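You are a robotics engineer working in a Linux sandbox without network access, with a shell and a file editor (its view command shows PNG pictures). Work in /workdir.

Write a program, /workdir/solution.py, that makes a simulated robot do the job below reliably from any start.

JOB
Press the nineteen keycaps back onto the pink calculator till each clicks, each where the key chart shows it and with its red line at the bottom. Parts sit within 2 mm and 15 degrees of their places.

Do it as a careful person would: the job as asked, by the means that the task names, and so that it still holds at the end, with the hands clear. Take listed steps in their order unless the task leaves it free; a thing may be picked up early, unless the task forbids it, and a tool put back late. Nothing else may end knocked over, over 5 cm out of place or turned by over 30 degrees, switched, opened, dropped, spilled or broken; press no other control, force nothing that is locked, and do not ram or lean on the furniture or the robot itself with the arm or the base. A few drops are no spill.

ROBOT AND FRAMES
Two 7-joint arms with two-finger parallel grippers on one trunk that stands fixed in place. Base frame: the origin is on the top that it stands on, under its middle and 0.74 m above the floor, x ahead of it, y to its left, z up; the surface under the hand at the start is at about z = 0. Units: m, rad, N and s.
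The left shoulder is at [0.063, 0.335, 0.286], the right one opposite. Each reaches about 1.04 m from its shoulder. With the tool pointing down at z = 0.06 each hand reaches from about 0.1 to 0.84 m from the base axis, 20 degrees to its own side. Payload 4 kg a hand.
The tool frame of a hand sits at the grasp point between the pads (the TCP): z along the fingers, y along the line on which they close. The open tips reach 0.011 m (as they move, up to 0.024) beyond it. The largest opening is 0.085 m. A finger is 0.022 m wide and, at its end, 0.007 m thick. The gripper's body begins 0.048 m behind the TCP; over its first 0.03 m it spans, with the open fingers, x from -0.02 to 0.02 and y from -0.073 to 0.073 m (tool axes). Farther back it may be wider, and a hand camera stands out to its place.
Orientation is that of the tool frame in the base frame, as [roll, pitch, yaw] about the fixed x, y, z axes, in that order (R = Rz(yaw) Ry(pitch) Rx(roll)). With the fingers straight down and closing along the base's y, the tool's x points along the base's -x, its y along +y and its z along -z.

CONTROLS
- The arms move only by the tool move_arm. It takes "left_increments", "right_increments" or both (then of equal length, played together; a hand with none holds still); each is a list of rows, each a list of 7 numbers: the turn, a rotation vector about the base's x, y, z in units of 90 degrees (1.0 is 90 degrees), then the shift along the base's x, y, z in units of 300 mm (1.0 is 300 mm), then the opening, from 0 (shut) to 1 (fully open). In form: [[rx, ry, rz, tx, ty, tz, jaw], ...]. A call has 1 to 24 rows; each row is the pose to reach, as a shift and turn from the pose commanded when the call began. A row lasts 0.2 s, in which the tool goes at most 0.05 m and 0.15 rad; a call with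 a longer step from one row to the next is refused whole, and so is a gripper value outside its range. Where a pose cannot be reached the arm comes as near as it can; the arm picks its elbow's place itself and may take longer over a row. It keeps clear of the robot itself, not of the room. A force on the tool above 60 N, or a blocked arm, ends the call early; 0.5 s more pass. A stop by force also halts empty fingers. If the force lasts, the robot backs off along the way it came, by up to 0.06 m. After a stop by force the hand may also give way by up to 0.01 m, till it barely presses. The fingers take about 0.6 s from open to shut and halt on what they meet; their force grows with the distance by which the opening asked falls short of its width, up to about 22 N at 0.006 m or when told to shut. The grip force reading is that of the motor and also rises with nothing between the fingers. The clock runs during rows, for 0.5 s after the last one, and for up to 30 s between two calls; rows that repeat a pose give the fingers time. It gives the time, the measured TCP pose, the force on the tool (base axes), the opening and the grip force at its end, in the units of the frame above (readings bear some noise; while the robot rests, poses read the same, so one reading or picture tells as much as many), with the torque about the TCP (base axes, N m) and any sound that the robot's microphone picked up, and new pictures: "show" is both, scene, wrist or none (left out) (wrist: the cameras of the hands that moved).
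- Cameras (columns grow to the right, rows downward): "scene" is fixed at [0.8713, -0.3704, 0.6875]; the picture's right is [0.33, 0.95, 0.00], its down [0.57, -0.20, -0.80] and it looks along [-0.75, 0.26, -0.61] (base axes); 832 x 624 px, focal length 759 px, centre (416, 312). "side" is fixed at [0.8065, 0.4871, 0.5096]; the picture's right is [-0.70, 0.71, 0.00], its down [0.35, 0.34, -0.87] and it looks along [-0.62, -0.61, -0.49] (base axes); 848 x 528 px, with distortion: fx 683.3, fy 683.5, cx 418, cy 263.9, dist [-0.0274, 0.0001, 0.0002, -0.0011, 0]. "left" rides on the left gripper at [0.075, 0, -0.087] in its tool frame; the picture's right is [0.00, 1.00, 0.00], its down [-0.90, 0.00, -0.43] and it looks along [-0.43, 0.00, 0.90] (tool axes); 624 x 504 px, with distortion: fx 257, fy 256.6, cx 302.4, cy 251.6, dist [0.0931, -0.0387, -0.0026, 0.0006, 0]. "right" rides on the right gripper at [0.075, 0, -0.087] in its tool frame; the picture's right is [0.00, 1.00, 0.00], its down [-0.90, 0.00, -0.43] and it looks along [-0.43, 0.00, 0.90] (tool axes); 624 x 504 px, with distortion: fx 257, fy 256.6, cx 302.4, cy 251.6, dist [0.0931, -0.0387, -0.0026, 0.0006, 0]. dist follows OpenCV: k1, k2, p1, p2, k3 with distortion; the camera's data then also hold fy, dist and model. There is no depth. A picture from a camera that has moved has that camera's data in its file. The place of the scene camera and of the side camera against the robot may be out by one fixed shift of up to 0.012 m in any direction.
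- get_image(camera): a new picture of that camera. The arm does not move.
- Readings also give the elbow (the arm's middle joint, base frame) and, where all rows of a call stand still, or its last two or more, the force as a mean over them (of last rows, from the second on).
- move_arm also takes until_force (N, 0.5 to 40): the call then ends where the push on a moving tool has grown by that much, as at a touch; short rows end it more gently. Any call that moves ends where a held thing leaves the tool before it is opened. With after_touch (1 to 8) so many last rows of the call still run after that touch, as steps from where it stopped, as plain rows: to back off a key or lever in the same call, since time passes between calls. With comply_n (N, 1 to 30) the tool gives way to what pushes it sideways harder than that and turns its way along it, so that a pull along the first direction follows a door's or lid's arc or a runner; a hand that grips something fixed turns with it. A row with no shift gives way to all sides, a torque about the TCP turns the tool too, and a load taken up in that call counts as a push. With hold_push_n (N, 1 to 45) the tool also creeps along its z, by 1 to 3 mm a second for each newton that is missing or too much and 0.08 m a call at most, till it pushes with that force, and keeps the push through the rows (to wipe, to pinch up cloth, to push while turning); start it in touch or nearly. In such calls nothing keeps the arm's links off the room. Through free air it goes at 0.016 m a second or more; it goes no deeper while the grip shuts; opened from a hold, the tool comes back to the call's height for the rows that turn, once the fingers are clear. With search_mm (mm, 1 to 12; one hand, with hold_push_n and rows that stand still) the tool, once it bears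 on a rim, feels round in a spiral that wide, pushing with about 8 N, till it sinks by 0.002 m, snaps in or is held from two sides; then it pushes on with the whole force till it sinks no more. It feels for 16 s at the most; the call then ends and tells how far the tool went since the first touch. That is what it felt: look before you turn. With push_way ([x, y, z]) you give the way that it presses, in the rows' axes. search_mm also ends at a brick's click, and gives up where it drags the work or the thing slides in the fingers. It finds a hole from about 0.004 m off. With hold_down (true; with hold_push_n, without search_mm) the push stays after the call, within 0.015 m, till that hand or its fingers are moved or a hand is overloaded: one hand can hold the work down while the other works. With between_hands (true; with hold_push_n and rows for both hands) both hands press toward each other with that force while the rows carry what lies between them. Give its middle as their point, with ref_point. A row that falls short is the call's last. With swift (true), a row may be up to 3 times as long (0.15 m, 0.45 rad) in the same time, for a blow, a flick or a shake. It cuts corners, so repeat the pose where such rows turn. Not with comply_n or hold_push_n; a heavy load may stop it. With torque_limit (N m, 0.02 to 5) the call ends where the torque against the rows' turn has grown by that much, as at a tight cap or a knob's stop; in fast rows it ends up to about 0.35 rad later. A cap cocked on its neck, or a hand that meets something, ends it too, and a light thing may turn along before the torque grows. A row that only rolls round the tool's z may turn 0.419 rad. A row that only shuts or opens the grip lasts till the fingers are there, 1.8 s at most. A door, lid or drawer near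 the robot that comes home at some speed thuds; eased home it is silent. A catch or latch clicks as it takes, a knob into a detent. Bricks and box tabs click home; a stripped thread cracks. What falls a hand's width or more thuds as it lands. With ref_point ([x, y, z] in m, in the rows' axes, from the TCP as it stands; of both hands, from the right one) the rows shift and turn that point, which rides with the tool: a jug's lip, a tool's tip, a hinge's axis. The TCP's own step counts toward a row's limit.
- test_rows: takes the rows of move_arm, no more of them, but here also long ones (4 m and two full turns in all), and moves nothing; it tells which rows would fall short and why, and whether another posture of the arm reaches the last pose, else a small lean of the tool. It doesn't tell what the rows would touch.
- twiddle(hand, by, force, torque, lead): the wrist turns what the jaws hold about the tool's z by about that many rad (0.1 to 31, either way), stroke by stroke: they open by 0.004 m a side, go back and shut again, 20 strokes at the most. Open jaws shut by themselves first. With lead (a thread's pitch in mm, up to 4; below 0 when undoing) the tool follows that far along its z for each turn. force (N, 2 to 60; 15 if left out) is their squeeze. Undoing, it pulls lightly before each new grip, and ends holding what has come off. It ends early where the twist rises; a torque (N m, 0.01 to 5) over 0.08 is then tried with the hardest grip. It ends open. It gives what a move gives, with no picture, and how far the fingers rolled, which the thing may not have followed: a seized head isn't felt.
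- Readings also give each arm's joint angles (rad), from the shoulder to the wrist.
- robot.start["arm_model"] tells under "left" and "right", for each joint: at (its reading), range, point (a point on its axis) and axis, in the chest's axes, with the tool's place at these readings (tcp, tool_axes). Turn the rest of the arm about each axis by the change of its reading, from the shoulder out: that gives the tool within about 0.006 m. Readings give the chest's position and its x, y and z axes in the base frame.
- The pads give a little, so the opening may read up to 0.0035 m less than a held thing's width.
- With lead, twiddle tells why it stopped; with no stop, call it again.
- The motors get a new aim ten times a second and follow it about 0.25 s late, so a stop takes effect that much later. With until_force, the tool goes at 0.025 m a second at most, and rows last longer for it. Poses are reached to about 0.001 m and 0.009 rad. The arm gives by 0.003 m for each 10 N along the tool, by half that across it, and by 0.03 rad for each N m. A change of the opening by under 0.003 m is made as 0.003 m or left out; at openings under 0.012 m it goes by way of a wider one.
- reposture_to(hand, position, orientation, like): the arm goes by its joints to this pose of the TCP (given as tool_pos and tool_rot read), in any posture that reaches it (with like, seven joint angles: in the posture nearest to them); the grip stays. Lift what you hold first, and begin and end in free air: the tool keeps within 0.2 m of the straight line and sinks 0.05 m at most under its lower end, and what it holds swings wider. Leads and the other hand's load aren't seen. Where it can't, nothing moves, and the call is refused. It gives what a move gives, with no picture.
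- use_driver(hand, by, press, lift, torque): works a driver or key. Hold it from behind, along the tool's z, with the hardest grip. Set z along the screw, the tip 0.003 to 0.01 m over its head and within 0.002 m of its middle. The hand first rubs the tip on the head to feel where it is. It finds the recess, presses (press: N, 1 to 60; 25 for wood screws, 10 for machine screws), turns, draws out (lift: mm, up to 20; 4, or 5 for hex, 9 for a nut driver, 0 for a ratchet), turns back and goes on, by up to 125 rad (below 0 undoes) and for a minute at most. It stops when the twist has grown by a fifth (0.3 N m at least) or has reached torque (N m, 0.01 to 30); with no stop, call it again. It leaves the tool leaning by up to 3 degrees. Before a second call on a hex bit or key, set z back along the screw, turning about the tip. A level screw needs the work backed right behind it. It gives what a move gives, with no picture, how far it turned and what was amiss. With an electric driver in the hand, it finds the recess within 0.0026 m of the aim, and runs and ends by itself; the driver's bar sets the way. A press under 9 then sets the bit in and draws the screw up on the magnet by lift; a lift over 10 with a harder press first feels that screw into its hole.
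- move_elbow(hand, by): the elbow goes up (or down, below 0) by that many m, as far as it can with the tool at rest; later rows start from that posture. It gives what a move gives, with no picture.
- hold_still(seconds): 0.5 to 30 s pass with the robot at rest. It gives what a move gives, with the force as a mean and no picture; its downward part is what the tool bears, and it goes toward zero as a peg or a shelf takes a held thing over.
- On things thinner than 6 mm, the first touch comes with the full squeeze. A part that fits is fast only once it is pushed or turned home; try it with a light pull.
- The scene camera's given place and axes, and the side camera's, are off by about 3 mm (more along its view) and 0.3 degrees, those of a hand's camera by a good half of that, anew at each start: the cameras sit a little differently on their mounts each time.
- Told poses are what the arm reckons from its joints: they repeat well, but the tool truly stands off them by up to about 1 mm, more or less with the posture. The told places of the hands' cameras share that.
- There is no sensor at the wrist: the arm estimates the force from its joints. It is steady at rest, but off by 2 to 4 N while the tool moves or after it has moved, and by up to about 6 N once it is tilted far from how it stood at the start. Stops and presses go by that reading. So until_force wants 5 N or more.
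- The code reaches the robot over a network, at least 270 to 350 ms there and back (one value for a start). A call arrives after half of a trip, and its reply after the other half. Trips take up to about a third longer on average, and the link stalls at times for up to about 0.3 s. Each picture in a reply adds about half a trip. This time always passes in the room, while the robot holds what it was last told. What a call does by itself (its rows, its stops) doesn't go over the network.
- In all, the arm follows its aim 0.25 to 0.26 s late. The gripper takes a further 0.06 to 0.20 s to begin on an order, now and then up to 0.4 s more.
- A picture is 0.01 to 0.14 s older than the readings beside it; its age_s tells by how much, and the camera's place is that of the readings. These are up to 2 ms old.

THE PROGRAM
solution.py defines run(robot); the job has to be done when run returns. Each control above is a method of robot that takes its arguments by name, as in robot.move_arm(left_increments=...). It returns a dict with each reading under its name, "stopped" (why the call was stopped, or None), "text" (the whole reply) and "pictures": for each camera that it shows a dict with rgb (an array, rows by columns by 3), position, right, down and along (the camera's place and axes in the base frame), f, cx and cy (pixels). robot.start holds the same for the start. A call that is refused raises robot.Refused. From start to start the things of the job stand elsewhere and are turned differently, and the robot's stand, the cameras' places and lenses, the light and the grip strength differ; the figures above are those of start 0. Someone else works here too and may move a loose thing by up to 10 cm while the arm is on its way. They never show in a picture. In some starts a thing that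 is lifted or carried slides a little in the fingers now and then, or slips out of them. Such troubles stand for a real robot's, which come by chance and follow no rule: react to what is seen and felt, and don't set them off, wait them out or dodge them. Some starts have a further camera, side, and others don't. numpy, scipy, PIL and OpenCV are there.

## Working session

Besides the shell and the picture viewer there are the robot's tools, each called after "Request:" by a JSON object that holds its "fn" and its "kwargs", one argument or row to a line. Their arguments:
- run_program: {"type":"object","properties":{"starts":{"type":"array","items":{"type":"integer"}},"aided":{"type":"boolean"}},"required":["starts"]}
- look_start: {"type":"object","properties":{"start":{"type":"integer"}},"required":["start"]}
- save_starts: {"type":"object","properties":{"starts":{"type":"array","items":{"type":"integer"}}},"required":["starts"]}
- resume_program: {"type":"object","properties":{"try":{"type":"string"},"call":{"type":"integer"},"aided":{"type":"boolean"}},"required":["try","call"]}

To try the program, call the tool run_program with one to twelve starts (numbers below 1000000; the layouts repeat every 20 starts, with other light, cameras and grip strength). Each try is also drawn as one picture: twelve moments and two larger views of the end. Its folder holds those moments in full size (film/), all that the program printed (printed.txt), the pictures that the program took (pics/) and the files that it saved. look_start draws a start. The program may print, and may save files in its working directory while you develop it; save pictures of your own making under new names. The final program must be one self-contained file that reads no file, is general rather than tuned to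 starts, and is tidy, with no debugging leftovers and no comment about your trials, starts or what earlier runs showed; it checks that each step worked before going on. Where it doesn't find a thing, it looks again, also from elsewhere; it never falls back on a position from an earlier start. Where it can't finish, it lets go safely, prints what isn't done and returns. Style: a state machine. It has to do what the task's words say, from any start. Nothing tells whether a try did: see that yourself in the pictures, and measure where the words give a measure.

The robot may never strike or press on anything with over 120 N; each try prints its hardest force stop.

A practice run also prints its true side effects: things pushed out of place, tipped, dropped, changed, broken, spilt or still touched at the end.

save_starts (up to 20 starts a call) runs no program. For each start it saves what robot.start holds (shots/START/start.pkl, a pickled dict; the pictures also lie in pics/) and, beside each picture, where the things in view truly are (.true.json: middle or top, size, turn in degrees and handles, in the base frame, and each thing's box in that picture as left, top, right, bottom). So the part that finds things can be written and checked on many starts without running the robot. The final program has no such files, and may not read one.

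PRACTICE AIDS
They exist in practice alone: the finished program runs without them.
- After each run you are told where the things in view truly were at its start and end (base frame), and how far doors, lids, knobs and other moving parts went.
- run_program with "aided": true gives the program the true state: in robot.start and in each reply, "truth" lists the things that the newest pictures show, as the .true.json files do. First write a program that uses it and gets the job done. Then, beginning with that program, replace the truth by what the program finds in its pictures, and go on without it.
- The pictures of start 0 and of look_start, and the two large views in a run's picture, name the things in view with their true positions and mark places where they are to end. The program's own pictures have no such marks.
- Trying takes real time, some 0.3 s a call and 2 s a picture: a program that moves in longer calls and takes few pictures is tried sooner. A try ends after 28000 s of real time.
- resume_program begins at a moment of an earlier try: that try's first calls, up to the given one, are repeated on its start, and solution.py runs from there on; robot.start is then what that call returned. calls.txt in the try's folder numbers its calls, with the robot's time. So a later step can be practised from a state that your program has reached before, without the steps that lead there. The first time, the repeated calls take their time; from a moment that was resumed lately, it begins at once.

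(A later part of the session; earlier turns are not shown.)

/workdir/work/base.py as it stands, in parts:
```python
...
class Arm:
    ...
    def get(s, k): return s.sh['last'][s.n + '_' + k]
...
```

View /workdir/work/a.png

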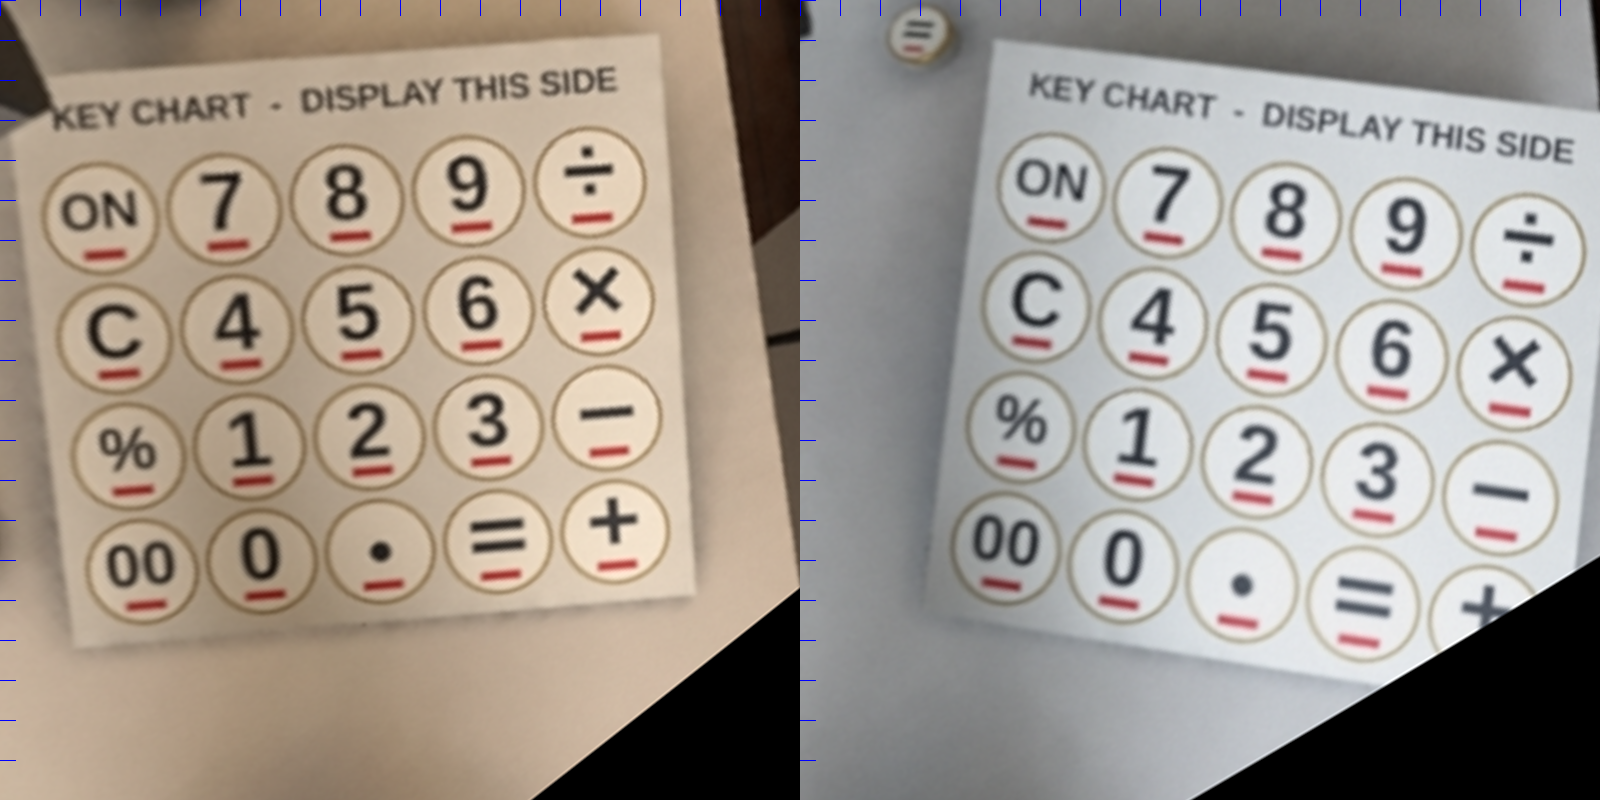

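```bash
cd /workdir; cat > src/10_head.py <<'E'
"""Puts the nineteen keycaps back on the pink calculator, as the key chart shows them.

The hand cameras read the key chart, find the caps and the keyboard and map what stands in the
way. A state machine then takes one cap at a time: look, grip by the top edge, carry, line up
over the stem, let go just above the neighbouring caps, press home with shut fingers, check.
"""
from dataclasses import dataclass, field

import cv2
import numpy as np
from scipy.optimize import least_squares, linear_sum_assignment
from scipy.spatial import cKDTree
from scipy.spatial.transform import Rotation

# The keys (m).
ROWS, COLS = 4, 5
CAP_RADIUS, CAP_HEIGHT = 0.010, 0.011
RIM_RADIUS = 0.0095            # the gold rim of a cap's face
LINE_DROP = 0.0054             # the red line below the middle of the face
KEY_PITCH = 0.027
STEM_Z = 0.023                 # the middle of a blue stem
SEATED_Z = 0.031               # the face of a cap that is home

# The chart (m).
CHART_PITCH = 0.030
CHART_SCALE = 1.62             # its print against that of the caps

UP = np.array([0.0, 0.0, 1.0])


def wrap(angle):
    return (angle + np.pi) % (2 * np.pi) - np.pi


def heading(angle):
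    return np.array([np.cos(angle), np.sin(angle), 0.0])


def spin(angle):
    return Rotation.from_rotvec(angle * UP).as_matrix()


def at_height(point, z):
    return np.array([point[0], point[1], z])


def gap(a, b):
    """Distance between two places as seen from above."""
    return float(np.hypot(a[0] - b[0], a[1] - b[1]))


E
cat > src/20_vision.py <<'E'
# ---------------------------------------------------------------------------------------------
# Pictures
# ---------------------------------------------------------------------------------------------

class View:
    """One picture of a hand camera; mount corrects the camera's told place and axes."""

    def __init__(self, picture, mount=np.zeros(6)):
        self.picture = picture
        self.rgb = np.asarray(picture["rgb"], np.float32)
        self.focal = np.array([picture["f"], picture.get("fy", picture["f"])], float)
        self.centre = np.array([picture["cx"], picture["cy"]], float)
        self.dist = np.array(picture.get("dist", np.zeros(5)), float)
        self.finger_row = self.centre[1] + 0.12 * self.focal[1]
        self.remount(mount)

    def remount(self, mount):
        axes = np.array([self.picture[k] for k in ("right", "down", "along")], float)
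        self.position = np.array(self.picture["position"], float) + mount[:3] @ axes
        self.axes = Rotation.from_rotvec(mount[3:]).as_matrix() @ axes

    def pixels(self, points):
        local = (np.asarray(points) - self.position) @ self.axes.T
        depth = np.maximum(local[..., 2], 1e-3)
        x, y = local[..., 0] / depth, local[..., 1] / depth
        k1, k2, p1, p2, k3 = self.dist
        r2 = np.minimum(x * x + y * y, 2.6)
        radial = 1 + r2 * (k1 + r2 * (k2 + r2 * k3))
        u = x * radial + 2 * p1 * x * y + p2 * (r2 + 2 * x * x)
        v = y * radial + 2 * p2 * x * y + p1 * (r2 + 2 * y * y)
        return np.stack([u, v], -1) * self.focal + self.centre

    def rays(self, pixels):
        flat = (np.asarray(pixels, float).reshape(-1, 1, 2) - self.centre) / self.focal
        flat = cv2.undistortPointsIter(flat, np.eye(3), self.dist, None, None, (3, 20, 1e-8))
        return np.c_[flat.reshape(-1, 2), np.ones(len(flat))] @ self.axes

    def on_level(self, pixels, z):
        rays = self.rays(pixels)
        return self.position + rays * ((z - self.position[2]) / np.minimum(rays[:, 2:], -0.05))

    def colours(self, points):
        """The colours at a two-dimensional array of points."""
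        uv = self.pixels(points).astype(np.float32)
        return cv2.remap(self.rgb, uv[..., 0], uv[..., 1], cv2.INTER_CUBIC,
                         borderMode=cv2.BORDER_REPLICATE).clip(0, 255)

    def shows(self, points, border=0.0):
        """Whether the points lie in the part of the picture that the fingers never cover."""
        uv = self.pixels(points)
        return ((uv[..., 0] > border) & (uv[..., 0] < self.rgb.shape[1] - 1 - border)
                & (uv[..., 1] > border) & (uv[..., 1] < self.finger_row - border))

    def detail(self, point):
        """Pixels a metre on a level surface at the point, along its most shortened direction."""
        uv = self.pixels(point + np.array([[0, 0, 0], [1e-3, 0, 0], [0, 1e-3, 0]]))
        return float(np.linalg.svd((uv[1:] - uv[0]) / 1e-3, compute_uv=False)[1])

    def level_grid(self, z, step, reach=0.33):
        """A grid of points on a level plane, covering the near part of the picture."""
        height, width = self.rgb.shape[:2]
        outline = self.on_level([(u, v) for u in (0, width / 2, width) for v in (0, 0.8 * height)], z)
        low = np.maximum(outline.min(0), self.position - reach)
        high = np.minimum(outline.max(0), self.position + reach)
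        x, y = np.meshgrid(np.arange(low[0], high[0], step), np.arange(low[1], high[1], step), indexing="ij")
        return np.stack([x, y, np.full_like(x, z)], -1)


def tints(rgb):
    """Redness and yellowness; a colour cast only shifts them."""
    log = np.log(rgb + 15.0)
    return log[..., 0] - log[..., 1], log[..., 1] - log[..., 2]


def peaks(score, size, floor):
    """Indices of the local maxima above a floor, strongest first."""
    found = np.argwhere((score >= cv2.dilate(score, np.ones((size, size), np.uint8))) & (score > floor))
    return found[np.argsort(-score[found[:, 0], found[:, 1]])]


def ring_kernel(step, ring, beside):
    """A filter that gives the mean over one band of radii less the mean over others."""
    n = int(max(high for _, high in [ring, *beside]) / step) + 1
    r = np.hypot(*np.mgrid[-n:n + 1, -n:n + 1]) * step

    def band(low, high):
        weight = np.clip((r - low) / step + 0.5, 0, 1) * np.clip((high - r) / step + 0.5, 0, 1)
        return weight / weight.sum()
    return (band(*ring) - sum(band(*b) for b in beside) / len(beside)).astype(np.float32)


# ---------------------------------------------------------------------------------------------
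# The faces of the caps, and the chart that shows them
# ---------------------------------------------------------------------------------------------

FACE_STEP = 0.0003
FACE_UP, FACE_LEFT = np.mgrid[30:-31:-1, 30:-31:-1] * FACE_STEP
FACE_DISC = np.hypot(FACE_UP, FACE_LEFT) < 0.0078


def face_points(middle, up, left):
    return middle + FACE_UP[..., None] * up + FACE_LEFT[..., None] * left


def face_ink(rgb, blur):
    """The dark print and the red print of a face, against its own ground colour."""
    if blur > 0:
        rgb = cv2.GaussianBlur(rgb, (0, 0), blur / FACE_STEP)
    share = rgb / (np.percentile(rgb[FACE_DISC], 65, axis=0) + 1.0)
    return np.stack([1 - share[..., 0], share[..., 0] - share[..., 1]], -1) * [1.0, 1.3]


def zero_mean(ink):
    inside = ink[FACE_DISC]
    return (inside - inside.mean(0)).ravel()


@dataclass
class Cap:
    """A cap seen face up: the middle of its face, the way its print reads, and which key it is."""
    place: np.ndarray
    yaw: float
    fits: np.ndarray            # likeness to each key of the chart, up to 1
    detail: float

    @property
    def key(self):
        return int(self.fits.argmax())

    @property
    def fit(self):
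        return float(self.fits.max())

    @property
    def lead(self):
        return float(np.diff(np.sort(self.fits)[-2:])[0])


class Chart:
    """The key chart: where it stands, and the face that belongs at each place of the keyboard."""

    def __init__(self, view, origin, axes, cells):
        self.origin, self.axes = origin, axes       # axes: up the sheet, to its left, out of it
        self.whole = len(cells) == ROWS * COLS
        self.detail = view.detail(origin)
        self.banks = {}
        self.faces = []
        if self.whole:
            up, left = axes[0] * CHART_SCALE, axes[1] * CHART_SCALE
            self.faces = [view.colours(face_points(line + LINE_DROP * up, up, left)) for line in cells]

    def bank(self, detail):
        """For each key, its face at this sharpness and how it changes with a shift or a turn."""
        level = int(np.clip(round(4e3 / detail), 1, 6))
        if level not in self.banks:
            bases = []
            for face in self.faces:
                ink = face_ink(face, 0.00025 + 0.00012 * level)
                d_up, d_left = (-g / FACE_STEP for g in np.gradient(ink, axis=(0, 1)))
                d_turn = d_left * FACE_UP[..., None] - d_up * FACE_LEFT[..., None]
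                bases.append(np.stack([zero_mean(a) for a in (ink, -d_up, -d_left, -d_turn)], 1))
            bases = np.array(bases)
            self.banks[level] = bases, np.linalg.pinv(bases)
        return self.banks[level]

    def read(self, view, place, yaw):
        """Fits the faces of the chart to a level cap near this place and turn."""
        place, detail = np.array(place, float), view.detail(place)
        bases, inverses = self.bank(detail)
        for _ in range(7):
            up, left = heading(yaw), heading(yaw + np.pi / 2)
            ink = zero_mean(face_ink(view.colours(face_points(place, up, left)), 0.0003))
            weights = inverses @ ink
            fits = np.linalg.norm(np.einsum("knj,kj->kn", bases, weights), axis=1) / (np.linalg.norm(ink) + 1e-9)
            fits[weights[:, 0] <= 0.1] = 0.0
            gain, *move = weights[fits.argmax()]
            move = np.clip(np.array(move) / max(gain, 0.1), [-8e-4, -8e-4, -0.15], [8e-4, 8e-4, 0.15])
            place, yaw = place + move[0] * up + move[1] * left, wrap(yaw + move[2])
            if np.hypot(move[0], move[1]) < 3e-5 and abs(move[2]) < 0.005:
                break
        return Cap(place, yaw, fits, detail)


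def find_red_lines(view, z):
    """Middles and directions of short red lines, as if they lay on a level plane."""
    step = 0.0007
    grid = view.level_grid(z, step)
    red, yellow = tints(cv2.GaussianBlur(view.colours(grid), (0, 0), 0.8))
    red = cv2.morphologyEx(red - 0.5 * np.maximum(yellow - np.median(yellow), 0), cv2.MORPH_TOPHAT,
                           np.ones((13, 13), np.uint8))
    strong = (red > 0.1) & (red > 0.45 * cv2.dilate(red, np.ones((9, 9), np.uint8)))
    count, labels, stats, _ = cv2.connectedComponentsWithStats(strong.astype(np.uint8))
    lines = []
    for i in range(1, count):
        left, top, width, height, area = stats[i]
        if not 20 < area < 160:
            continue
        box = np.s_[top:top + height, left:left + width]
        points, weights = grid[box][labels[box] == i], red[box][labels[box] == i]
        middle = weights @ points / weights.sum()
        spread, directions = np.linalg.eigh(np.cov(points[:, :2].T))
        if spread[1] > 3 * spread[0] and 0.0018 < np.sqrt(spread[1]) < 0.0045 and view.shows(middle, 6):
            lines.append((middle, np.append(directions[:, 1], 0.0)))
    return lines


def grow_lattice(points, seed, along):
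    """The points that form a lattice of about the chart's pitch with the seed, by (row, column)."""
    cells = {(0, 0): seed}
    for cell, way in (((0, 1), along), ((1, 0), np.cross(along, UP))):
        offsets = points - points[seed]
        misses = np.linalg.norm(offsets - CHART_PITCH * way, axis=1)
        if misses.min() > 0.35 * CHART_PITCH:
            return cells
        cells[cell] = int(misses.argmin())
    while True:
        known = np.array([(*cell, 1) for cell in cells], float)
        found = {}
        for cell in {(r + a, c + b) for r, c in cells for a, b in ((0, 1), (1, 0), (0, -1), (-1, 0))} - set(cells):
            near = 1 / (0.5 + np.linalg.norm(known[:, :2] - cell, axis=1))[:, None] ** 2
            model = np.linalg.lstsq(known * near, points[list(cells.values())] * near, rcond=None)[0]
            misses = np.linalg.norm(points - np.array([*cell, 1]) @ model, axis=1)
            if misses.min() < 0.17 * CHART_PITCH and misses.argmin() not in cells.values():
                found[cell] = int(misses.argmin())
        if not found:
            return cells
        cells.update(found)


def find_chart(view):
    """The chart from the lattice of its red lines; it may be seen only in part."""
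    lines = find_red_lines(view, 0.025)
    points = np.array([middle for middle, _ in lines])
    cells = max((grow_lattice(points, i, along) for i, (_, along) in enumerate(lines)), key=len, default={})
    index = np.array(list(cells), float).reshape(-1, 2)
    if len(cells) < 8 or np.ptp(index, axis=0).min() < 1:
        return None
    index -= (index.max(0) + index.min(0)) / 2
    sheet = np.c_[-index * CHART_PITCH, np.zeros(len(index))]
    seen = view.pixels(points[list(cells.values())])
    start = np.linalg.lstsq(np.c_[sheet[:, :2], np.ones(len(sheet))], points[list(cells.values())], rcond=None)[0]
    level = spin(np.arctan2(start[0, 1], start[0, 0]))

    def pose(x):
        return x[:3], (Rotation.from_rotvec(x[3:]).as_matrix() @ level).T

    def misses(x):
        origin, axes = pose(x)
        return (view.pixels(origin + sheet @ axes) - seen).ravel()

    fit = min((least_squares(misses, [*start[2], *(tilt * level[:, 1])], x_scale=[0.01] * 3 + [0.2] * 3)
               for tilt in (-0.35, 0.35)), key=lambda result: result.cost)
    origin, axes = pose(fit.x)
    if np.sqrt(np.mean(fit.fun ** 2)) > 1.0 or not -0.02 < origin[2] < 0.1:
        return None
    lines = origin + sheet @ axes
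    offsets = np.array([a * axes[0] + b * axes[1] for a in np.arange(4, 13) * 1e-3 for b in np.arange(-4, 5) * 1e-3])
    if view.colours(lines[:, None] + offsets).mean() > view.colours(lines[:, None] - offsets).mean():
        axes, index = axes * [[-1], [-1], [1]], -index          # the print stands above its red line
    lines = lines[np.lexsort((index[:, 1], index[:, 0]))]
    tops = lines + 2 * LINE_DROP * CHART_SCALE * axes[0]
    whole = tuple(np.ptp(index, axis=0)) == (ROWS - 1, COLS - 1) and view.shows(tops, 6).all()
    return Chart(view, origin, axes, lines if whole else [])


def line_direction(view, place):
    """The turn of a face as its red line tells it, and how plainly the line stands out."""
    angles = np.linspace(-np.pi, np.pi, 72, endpoint=False)
    up = np.stack([np.cos(angles), np.sin(angles), 0 * angles], -1)[:, None]
    across = np.linspace(-0.0025, 0.0025, 5)[None, :, None] * np.cross(UP, up)
    red = np.max([tints(view.colours(place - drop * up + across))[0].mean(1)
                  for drop in LINE_DROP + np.array([-8e-4, 0, 8e-4])], axis=0)
    return angles[red.argmax()], float(red.max() - np.median(red))


def find_caps(view, chart, z, near=None, reach=0.33):
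    """The caps that lie face up with their faces at about this height."""
    step = 0.0007
    if near is None:
        grid = view.level_grid(z, step, reach)
    else:
        span = np.arange(-reach - 0.016, reach + 0.016, step)
        grid = at_height(near, z) + np.stack(np.meshgrid(span, span, [0.0], indexing="ij"), -1)[:, :, 0]
    red, yellow = tints(view.colours(grid))
    rim = ring_kernel(step, (RIM_RADIUS - 7e-4, RIM_RADIUS + 7e-4), [(0.0065, 0.008), (0.0115, 0.013)])
    score = cv2.filter2D(yellow, -1, rim)
    caps = []
    for i, j in peaks(score, 17, 0.03)[:60]:
        place = grid[i, j]
        uv = view.pixels(place)
        if uv.min() < 8 or uv[0] > view.rgb.shape[1] - 8 or view.detail(place) < 550:
            continue
        yaw, plain = line_direction(view, place)
        if plain > 0.06:
            cap = chart.read(view, place, yaw)
            if cap.fit > 0.8 and gap(cap.place, place) < 0.003 and all(gap(cap.place, c.place) > 0.012 for c in caps):
                caps.append(cap)
    return caps


E
cat > work/lib.py <<'E'
import glob,pickle,numpy as np,cv2,sys,time
def load_src():
    return ''.join(open(f).read() for f in sorted(glob.glob('/workdir/src/*.py')))
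open('/workdir/work/sol.py','w').write(load_src())
sys.path.insert(0,'/workdir/work')
from sol import *
def pics(run):
    log=pickle.load(open(f'/workdir/runs/{run}/log.pkl','rb'))
    return [p for r in log for k,p in (r.get('pictures') or {}).items() if k in('left','right')]
NAMES='ON 7 8 9 / C 4 5 6 x % 1 2 3 - 00 0 . = +'.split()
E
cat > work/t4.py <<'E'
from lib import *
import sol
T=pickle.load(open('work/truth.pkl','rb'))
for run,s in (('002_start0',0),('006_start5',5),('006_start11',11),('006_start15',15)):
    V=[View(p) for p in pics(run)];best=None
    for i,v in enumerate(V):
        t=time.time();c=find_chart(v)
        if c: 
            print(run,i,c.whole,c.origin.round(4),c.axes[0].round(3),round(c.detail),round(time.time()-t,2))
            if c.whole and (best is None or c.detail>best.detail): best=c
    if best is None: best=prev
    prev=best
    cv2.imwrite(f'work/f{s}.png',np.hstack(best.faces)[:,:,::-1])
    for i,v in enumerate(V):
        t=time.time();caps=find_caps(v,best,0.011)
        print(i,round(time.time()-t,2),' '.join(f'{NAMES[c.key]}({c.fit:.2f},{c.lead:.2f},{c.detail/1e3:.1f})' for c in caps))
cv2.imwrite('work/a.png',np.vstack([cv2.imread(f'work/f{s}.png') for s in (0,5,11,15)]))
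E
python3 work/t4.py
```

```text
002_start0 11 True [ 0.2733 -0.3817  0.0249] [0.884 0.302 0.356] 933 0.1
002_start0 12 False [ 0.2729 -0.3814  0.0249] [0.882 0.301 0.362] 1061 0.06
002_start0 13 False [ 0.2725 -0.3801  0.0258] [0.879 0.299 0.371] 975 0.05
0 0.22 C(0.94,0.26,1.0) 9(0.95,0.06,1.1) 2(0.94,0.11,1.0) 1(0.95,0.11,1.0) =(0.94,0.22,0.9) 3(0.97,0.07,0.8) 6(0.96,0.03,1.0) 4(0.95,0.12,1.1) 7(0.95,0.14,1.1) -(0.94,0.15,0.7) +(0.96,0.02,0.7) 8(0.97,0.03,0.9) 0(0.92,0.05,0.7) %(0.92,0.11,0.8) 00(0.89,0.10,0.9) .(0.95,0.23,0.9) ON(0.85,0.14,0.9) /(0.84,0.03,0.8)
1 0.14 4(0.96,0.15,1.5) 1(0.96,0.12,1.2) 00(0.90,0.12,1.1) 8(0.97,0.04,1.2) .(0.95,0.24,1.2) 7(0.96,0.15,1.5) %(0.93,0.11,0.9) -(0.94,0.14,0.8)
2 0.1 4(0.96,0.14,1.4) 9(0.97,0.06,1.4) 1(0.96,0.13,1.1) 8(0.96,0.04,1.1) 7(0.96,0.14,1.3) .(0.95,0.23,1.1)
3 0.09 9(0.96,0.06,1.6) 1(0.96,0.13,1.6) 8(0.96,0.05,1.6) 7(0.96,0.16,1.6) .(0.97,0.25,1.6) 4(0.96,0.14,1.6) 6(0.96,0.03,1.6) 00(0.92,0.14,1.6)
4 0.16 /(0.96,0.06,1.3) 00(0.92,0.14,1.5) 7(0.96,0.18,1.9) 8(0.94,0.03,0.8) x(0.95,0.16,0.8)
5 0.08 7(0.96,0.18,2.4) 4(0.95,0.11,0.9) 8(0.94,0.04,0.8)
6 0.15 9(0.97,0.06,1.3) 4(0.97,0.15,1.3) 1(0.96,0.10,1.1) 8(0.95,0.04,1.1) .(0.95,0.23,1.0) 6(0.95,0.03,1.2) 7(0.96,0.15,1.3)
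7 0.2 1(0.97,0.14,1.9) 4(0.96,0.17,2.0) 8(0.97,0.05,1.7) x(0.97,0.18,1.3) 00(0.90,0.09,0.8) .(0.92,0.22,0.8) /(0.94,0.04,0.8)
8 0.16 x(0.96,0.20,2.1) 4(0.96,0.17,2.3) 00(0.91,0.11,0.9) 7(0.94,0.12,0.9)
9 0.16 4(0.96,0.18,1.7) C(0.96,0.27,1.7) 3(0.96,0.07,1.2) 9(0.97,0.07,2.0) 8(0.96,0.05,1.4) x(0.96,0.17,1.0) %(0.91,0.12,1.1) 1(0.95,0.14,1.6)
10 0.18 C(0.94,0.26,1.5) 4(0.97,0.18,1.6) 9(0.97,0.07,1.8) 1(0.96,0.14,1.4) 8(0.96,0.04,1.2)
11 0.19 2(0.95,0.09,1.0) 6(0.95,0.03,0.9) =(0.93,0.18,0.9) 7(0.96,0.11,0.9) 00(0.92,0.11,0.8) .(0.95,0.19,0.8) /(0.95,0.00,0.7) 0(0.96,0.04,0.7) -(0.94,0.14,0.7)
12 0.15 7(0.96,0.13,1.0) 6(0.96,0.03,1.1) 2(0.96,0.10,1.2) 00(0.91,0.12,0.8) .(0.96,0.21,0.9) =(0.95,0.20,1.0) /(0.92,0.03,0.8) 0(0.94,0.05,0.7)
13 0.28 2(0.95,0.10,1.2) x(0.96,0.13,0.7) 7(0.96,0.14,1.1) =(0.93,0.22,1.0) .(0.95,0.24,1.0) -(0.95,0.15,0.8) 00(0.93,0.13,0.9) 0(0.94,0.06,0.8) /(0.93,0.02,0.8) 6(0.97,0.03,1.2)
006_start5 3 False [ 0.1919 -0.4693  0.0311] [0.893 0.261 0.365] 1204 0.08
0 0.23 2(0.95,0.09,0.9) 7(0.96,0.13,0.9) 00(0.92,0.10,0.8) -(0.94,0.15,0.9) .(0.93,0.19,0.8) /(0.95,0.03,0.8) =(0.95,0.17,0.8) 0(0.94,0.04,0.8) 6(0.97,0.02,0.7)
1 0.24 2(0.96,0.09,1.0) 7(0.96,0.14,0.9) 00(0.92,0.09,0.8) -(0.94,0.14,0.9) .(0.93,0.18,0.8) /(0.96,0.03,0.8) =(0.94,0.16,0.8) 6(0.96,0.01,0.7) ON(0.94,0.10,0.6) 0(0.95,0.05,0.8)
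2 0.23 2(0.95,0.08,0.9) 7(0.95,0.13,0.8) 00(0.92,0.10,0.8) .(0.92,0.18,0.8) -(0.94,0.15,0.8) /(0.95,0.02,0.7) =(0.93,0.17,0.8) 0(0.96,0.03,0.7) 6(0.96,0.01,0.7)
3 0.16 2(0.95,0.08,0.9) 7(0.95,0.13,0.8) 00(0.90,0.09,0.8) .(0.93,0.17,0.8) -(0.95,0.17,0.8) /(0.94,0.00,0.7) =(0.95,0.13,0.7) 0(0.95,0.04,0.7) 6(0.96,0.01,0.6)
4 0.19 2(0.95,0.09,1.1) 7(0.96,0.14,1.0) 00(0.91,0.09,0.9) -(0.95,0.18,0.9) /(0.95,0.04,0.8) .(0.95,0.22,0.9) =(0.94,0.17,0.9) 6(0.96,0.01,0.7) 0(0.95,0.05,0.8)
5 0.21 .(0.96,0.24,1.5) 7(0.95,0.17,1.3) /(0.95,0.05,1.3) 00(0.92,0.13,1.2) 6(0.97,0.03,1.3) 9(0.96,0.03,0.6) 8(0.96,0.01,0.6) 1(0.96,0.06,0.6) x(0.96,0.11,0.6) 4(0.94,0.06,0.6)
6 0.14 7(0.95,0.18,1.9) 00(0.92,0.15,1.9) /(0.95,0.08,2.0) 8(0.97,0.03,0.8) 4(0.96,0.09,0.7) +(0.96,0.04,0.7) 1(0.96,0.06,0.7) 9(0.96,0.03,0.6)
7 0.11 1(0.97,0.07,1.0) 8(0.97,0.02,0.9) %(0.91,0.06,0.9) +(0.98,0.03,0.9) 5(0.95,0.02,0.9) x(0.98,0.12,0.9)
8 0.14 9(0.97,0.04,1.0) C(0.92,0.20,1.0) 3(0.96,0.06,1.0) 4(0.97,0.10,0.9) 1(0.97,0.05,0.8) 8(0.97,0.02,0.8) +(0.98,0.03,0.7) x(0.97,0.09,0.7) %(0.93,0.04,0.7) 5(0.95,0.00,0.8)
9 0.09 C(0.96,0.26,1.8) 9(0.98,0.06,1.8) 3(0.96,0.07,1.9) 1(0.97,0.10,1.4) 8(0.98,0.04,1.2) x(0.98,0.14,1.1) +(0.98,0.03,1.2) %(0.95,0.11,1.2) 5(0.98,0.05,1.1)
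10 0.18 3(0.98,0.08,1.1) 00(0.93,0.11,0.9) 9(0.98,0.04,1.2) C(0.96,0.21,1.1) /(0.96,0.01,0.8) 6(0.97,0.02,0.7) 5(0.96,0.02,0.8) 1(0.97,0.09,1.0) ON(0.90,0.10,0.9) 4(0.97,0.13,1.2) %(0.94,0.05,0.8) 8(0.97,0.02,1.0) +(0.98,0.04,0.9) x(0.97,0.10,0.8)
11 0.09 3(0.97,0.08,1.4) C(0.95,0.24,1.5) 9(0.98,0.06,1.6) 5(0.97,0.03,0.9) 1(0.97,0.12,1.3) +(0.98,0.04,1.0) 8(0.98,0.04,1.1) 4(0.98,0.17,1.6) x(0.98,0.15,1.0)
12 0.12 1(0.97,0.09,1.0) 4(0.97,0.14,1.3) x(0.98,0.16,1.1) 9(0.98,0.04,1.1) 8(0.98,0.03,1.2) C(0.93,0.17,0.9) +(0.96,0.05,1.0) %(0.95,0.07,0.8) 3(0.95,0.04,0.7) 5(0.95,0.01,0.7)
13 0.1 %(0.94,0.11,1.6) x(0.98,0.19,1.8) +(0.98,0.03,1.6) 3(0.98,0.08,0.9) 1(0.97,0.11,1.3) 4(0.97,0.11,1.1) 9(0.98,0.04,1.1) 8(0.98,0.04,1.6)
006_start11 0 False [ 0.218  -0.3355  0.0204] [ 0.93  -0.012  0.368] 987 0.11
006_start11 1 False [ 0.2319 -0.3357  0.0259] [ 0.929 -0.011  0.369] 1030 0.08
006_start11 2 False [ 0.2182 -0.3356  0.0201] [ 0.93  -0.012  0.366] 923 0.11
006_start11 3 True [ 0.2181 -0.3354  0.0202] [ 0.932 -0.012  0.362] 950 0.11
006_start11 4 True [ 0.2179 -0.3354  0.0207] [ 0.931 -0.011  0.365] 1225 0.1
0 0.35 6(0.97,0.02,0.8) 2(0.96,0.07,0.9) 7(0.97,0.09,0.7) =(0.95,0.11,0.8) 00(0.95,0.08,0.7) 0(0.96,0.05,0.7) -(0.94,0.12,0.7) +(0.95,0.01,0.6) .(0.92,0.12,0.7)
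1 0.27 2(0.96,0.10,0.9) 6(0.97,0.02,0.9) 7(0.97,0.12,0.8) 00(0.94,0.08,0.7) =(0.94,0.10,0.8) 0(0.97,0.05,0.7) -(0.95,0.15,0.7) +(0.95,0.00,0.7) .(0.93,0.15,0.7)
2 0.27 6(0.97,0.02,0.8) 7(0.97,0.10,0.7) 2(0.96,0.09,0.8) =(0.94,0.09,0.7) 00(0.95,0.08,0.7) 0(0.97,0.04,0.6) -(0.93,0.09,0.7) +(0.94,0.01,0.6) .(0.91,0.14,0.6)
3 0.13 6(0.97,0.02,0.8) 2(0.95,0.09,0.8) =(0.93,0.10,0.7) 7(0.97,0.09,0.7) 00(0.95,0.08,0.7) 0(0.97,0.04,0.6) +(0.94,0.01,0.6) -(0.91,0.12,0.6) .(0.92,0.13,0.6)
4 0.22 6(0.96,0.02,1.0) 2(0.97,0.10,1.0) =(0.93,0.13,0.8) 00(0.95,0.09,0.7) 0(0.96,0.05,0.7) +(0.94,0.01,0.7) .(0.90,0.12,0.7) -(0.93,0.15,0.8)
5 0.26 2(0.96,0.09,1.1) 6(0.97,0.02,0.9) =(0.96,0.17,0.9) .(0.93,0.20,0.9) 7(0.97,0.13,0.8) 00(0.92,0.10,0.8) /(0.95,0.02,0.8) -(0.96,0.19,1.1) 0(0.96,0.05,0.8)
6 0.27 2(0.95,0.10,1.6) 6(0.97,0.03,1.2) -(0.97,0.21,1.6) =(0.95,0.24,1.3) .(0.93,0.23,1.3) /(0.96,0.03,1.0) 00(0.93,0.09,1.0) 0(0.97,0.06,1.1)
7 0.14 1(0.96,0.13,1.1) ON(0.90,0.14,1.1) 8(0.97,0.05,1.2) x(0.96,0.18,1.0) 3(0.96,0.07,1.2) +(0.96,0.03,1.0) %(0.93,0.12,1.0)
8 0.15 4(0.97,0.15,1.1) 9(0.97,0.05,1.1) C(0.97,0.24,1.1) 5(0.96,0.06,1.0) /(0.95,0.02,0.7) 8(0.96,0.05,1.0) ON(0.88,0.13,0.9) x(0.96,0.15,0.8) 3(0.95,0.07,1.0) +(0.96,0.02,0.8) 1(0.96,0.12,1.0) %(0.93,0.10,0.8)
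9 0.13 3(0.96,0.07,1.6) +(0.97,0.02,1.2) 8(0.98,0.06,1.7) %(0.94,0.16,1.2) 1(0.97,0.17,1.6) x(0.97,0.20,1.4)
10 0.2 9(0.98,0.06,1.2) 2(0.95,0.09,1.1) 6(0.97,0.03,1.3) 7(0.97,0.17,1.3) 4(0.98,0.17,1.3) 1(0.95,0.13,1.0) =(0.94,0.19,1.1) 8(0.96,0.05,1.1) 00(0.96,0.14,1.2) -(0.94,0.14,0.9) %(0.94,0.10,0.8) x(0.97,0.17,0.9) .(0.90,0.18,0.9) 0(0.96,0.06,1.1) /(0.94,0.03,0.9) ON(0.88,0.14,1.0)
11 0.19 4(0.98,0.19,1.7) 7(0.97,0.19,1.8) 8(0.98,0.05,1.3) =(0.95,0.24,1.4) 00(0.94,0.13,1.6) /(0.96,0.07,1.1) 1(0.97,0.16,1.2) -(0.95,0.18,1.0) .(0.91,0.19,1.0) x(0.97,0.18,1.1) %(0.93,0.12,0.9) 0(0.96,0.05,1.3)
12 0.1 7(0.98,0.20,1.8) 00(0.95,0.16,1.8) 0(0.97,0.05,1.9) /(0.98,0.07,1.7) 8(0.96,0.04,0.8) x(0.95,0.16,0.8) 4(0.95,0.12,0.8)
13 0.2 .(0.93,0.23,1.6) x(0.97,0.20,1.3) -(0.88,0.21,1.5) 1(0.96,0.10,1.0) =(0.94,0.20,1.1) /(0.96,0.06,1.5) 8(0.97,0.04,1.1) 0(0.97,0.05,1.3) 6(0.95,0.02,0.9) 00(0.81,0.07,1.1) 9(0.96,0.03,0.8) C(0.94,0.23,0.7)
006_start15 2 False [ 0.2071 -0.3905  0.0233] [ 0.93  -0.056  0.363] 1005 0.08
006_start15 3 True [ 0.2074 -0.3906  0.023 ] [ 0.932 -0.058  0.358] 1044 0.11
006_start15 4 False [ 0.2076 -0.3902  0.0232] [ 0.93  -0.058  0.362] 1390 0.08
0 0.21 7(0.97,0.08,0.7) 6(0.97,0.02,0.8) =(0.94,0.12,0.8) 2(0.93,0.05,0.7) .(0.93,0.15,0.7) 00(0.91,0.03,0.7) -(0.92,0.10,0.7) /(0.94,0.00,0.6) 0(0.94,0.01,0.6)
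1 0.17 =(0.94,0.11,0.8) 6(0.97,0.02,0.8) 7(0.97,0.08,0.8) 2(0.93,0.06,0.8) .(0.94,0.16,0.7) 00(0.92,0.04,0.7) -(0.92,0.11,0.7) +(0.96,0.01,0.7) 0(0.93,0.03,0.7)
2 0.17 7(0.97,0.07,0.7) 6(0.97,0.02,0.8) =(0.95,0.09,0.7) 2(0.94,0.05,0.7) 00(0.91,0.03,0.6) .(0.93,0.14,0.7) -(0.91,0.10,0.6) +(0.94,0.00,0.6) 8(0.94,0.00,0.6)
3 0.11 7(0.97,0.08,0.7) 6(0.96,0.01,0.8) =(0.95,0.10,0.7) 2(0.94,0.04,0.7) .(0.92,0.15,0.6) +(0.96,0.02,0.6) 00(0.91,0.04,0.6) -(0.93,0.11,0.6)
4 0.15 6(0.96,0.03,0.9) 7(0.97,0.09,0.8) 00(0.89,0.04,0.7) +(0.96,0.00,0.6) =(0.95,0.15,0.8) -(0.92,0.10,0.7) 2(0.95,0.06,0.8) .(0.95,0.17,0.8)
5 0.21 =(0.96,0.20,1.3) 2(0.96,0.10,1.4) -(0.96,0.19,1.2) 6(0.96,0.02,1.0) 00(0.91,0.09,0.9) 0(0.96,0.04,1.0) 7(0.96,0.11,0.9) .(0.93,0.22,1.1) /(0.96,0.02,0.9) ON(0.91,0.13,0.6)
6 0.16 -(0.96,0.19,2.0) 6(0.96,0.03,1.4) 0(0.94,0.05,1.5) .(0.96,0.24,1.6) /(0.96,0.06,1.2) 7(0.97,0.13,1.1) 00(0.90,0.11,1.3) ON(0.90,0.10,0.7)
7 0.1 8(0.95,0.04,1.0) 1(0.94,0.10,1.0) 5(0.95,0.07,1.1) ON(0.89,0.17,0.9) x(0.96,0.15,0.9) %(0.90,0.06,0.9) +(0.95,0.03,0.9)
8 0.12 9(0.95,0.04,1.0) 4(0.95,0.10,0.9) 5(0.95,0.07,0.9) 3(0.94,0.08,1.0) 8(0.96,0.03,0.8) ON(0.90,0.16,0.8) 1(0.94,0.07,0.9) x(0.95,0.16,0.7) C(0.94,0.26,1.0) +(0.95,0.04,0.7) %(0.90,0.03,0.7)
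9 0.11 4(0.95,0.16,1.7) 9(0.96,0.06,1.9) C(0.95,0.26,1.7) 3(0.96,0.08,1.8) 8(0.96,0.05,1.4) x(0.96,0.16,1.1) 1(0.95,0.12,1.4) %(0.92,0.09,1.0)
10 0.18 3(0.95,0.08,1.1) C(0.95,0.25,1.0) 9(0.95,0.04,1.1) 7(0.96,0.14,1.2) 6(0.96,0.03,1.1) 1(0.94,0.12,0.9) 4(0.97,0.11,1.1) -(0.93,0.14,0.7) =(0.94,0.16,0.8) +(0.96,0.04,0.7) 2(0.95,0.06,0.7) 8(0.97,0.03,1.0) 0(0.93,0.04,0.8) 00(0.89,0.09,0.9) .(0.93,0.23,0.9) /(0.93,0.01,0.8) %(0.90,0.07,0.7) x(0.95,0.14,0.8) ON(0.87,0.17,0.9)
11 0.16 9(0.96,0.05,1.5) 7(0.96,0.14,1.5) 4(0.96,0.14,1.4) 1(0.94,0.11,1.1) /(0.93,0.05,1.0) 00(0.91,0.11,1.2) 0(0.94,0.05,0.9) 8(0.97,0.04,1.2) .(0.94,0.23,1.1) +(0.95,0.04,0.8) -(0.93,0.13,0.8) %(0.90,0.07,0.8)
12 0.11 /(0.96,0.07,2.0) 4(0.96,0.12,0.9) x(0.93,0.17,0.8) 8(0.95,0.03,0.9) 9(0.95,0.04,0.7) 1(0.91,0.05,0.7) %(0.92,0.07,0.7)
13 0.17 x(0.97,0.20,1.6) /(0.97,0.06,1.7) 1(0.95,0.13,1.2) 00(0.89,0.12,1.4) 8(0.96,0.05,1.3) 3(0.94,0.07,1.0) 6(0.95,0.02,1.1) 7(0.96,0.13,1.1) 9(0.95,0.04,1.0)[ WARN:0@0.933] global loadsave.cpp:1063 imwrite_ Unsupported depth image for selected encoder is fallbacked to CV_8U.
```

```bash
cd /workdir
cat > work/t5.py <<'E'
from lib import *
import sol
V=[View(p) for p in pics('006_start11')]
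ch=find_chart(V[4]);best={}
obs=[]
for v in V:
    for c in find_caps(v,ch,0.011):
        if c.detail>1400 and c.key: obs.append((v,c))
        if c.key not in best or c.detail>best[c.key][1].detail: best[c.key]=(v,c)
rows=[[],[],[]]
for k in range(1,20):
    v,c=best[k];a=v.colours(face_points(c.place,heading(c.yaw),heading(c.yaw+np.pi/2)));b=ch.faces[k]
    rows[0].append(a);rows[1].append(b);ia,ib=face_ink(a,0.0001).sum(-1),face_ink(b,0.0001).sum(-1)
    rows[2].append(np.stack([255-300*ia,255-300*ib,255-300*ib],-1).clip(0,255))
im=np.vstack([np.hstack(r[:10]) for r in rows]+[np.hstack(r[9:]) for r in rows])
cv2.imwrite('work/a.png',cv2.resize(im,None,fx=2.4,fy=2.4,interpolation=2)[:,:,::-1].clip(0,255).astype('u1'))
for sc in (1.5,1.54,1.58,1.62,1.66,1.70):
    sol.CHART_SCALE=sc;ch=find_chart(V[4]);f=[ch.read(v,c.place,c.yaw).fit for v,c in obs];print(sc,np.mean(f).round(4),np.min(f).round(3))
E
python3 work/t5.py
```

```text
1.5 0.9504 0.897
1.54 0.9646 0.899
1.58 0.9675 0.894
1.62 0.9591 0.882
1.66 0.9383 0.861
1.7 0.9067 0.833
```

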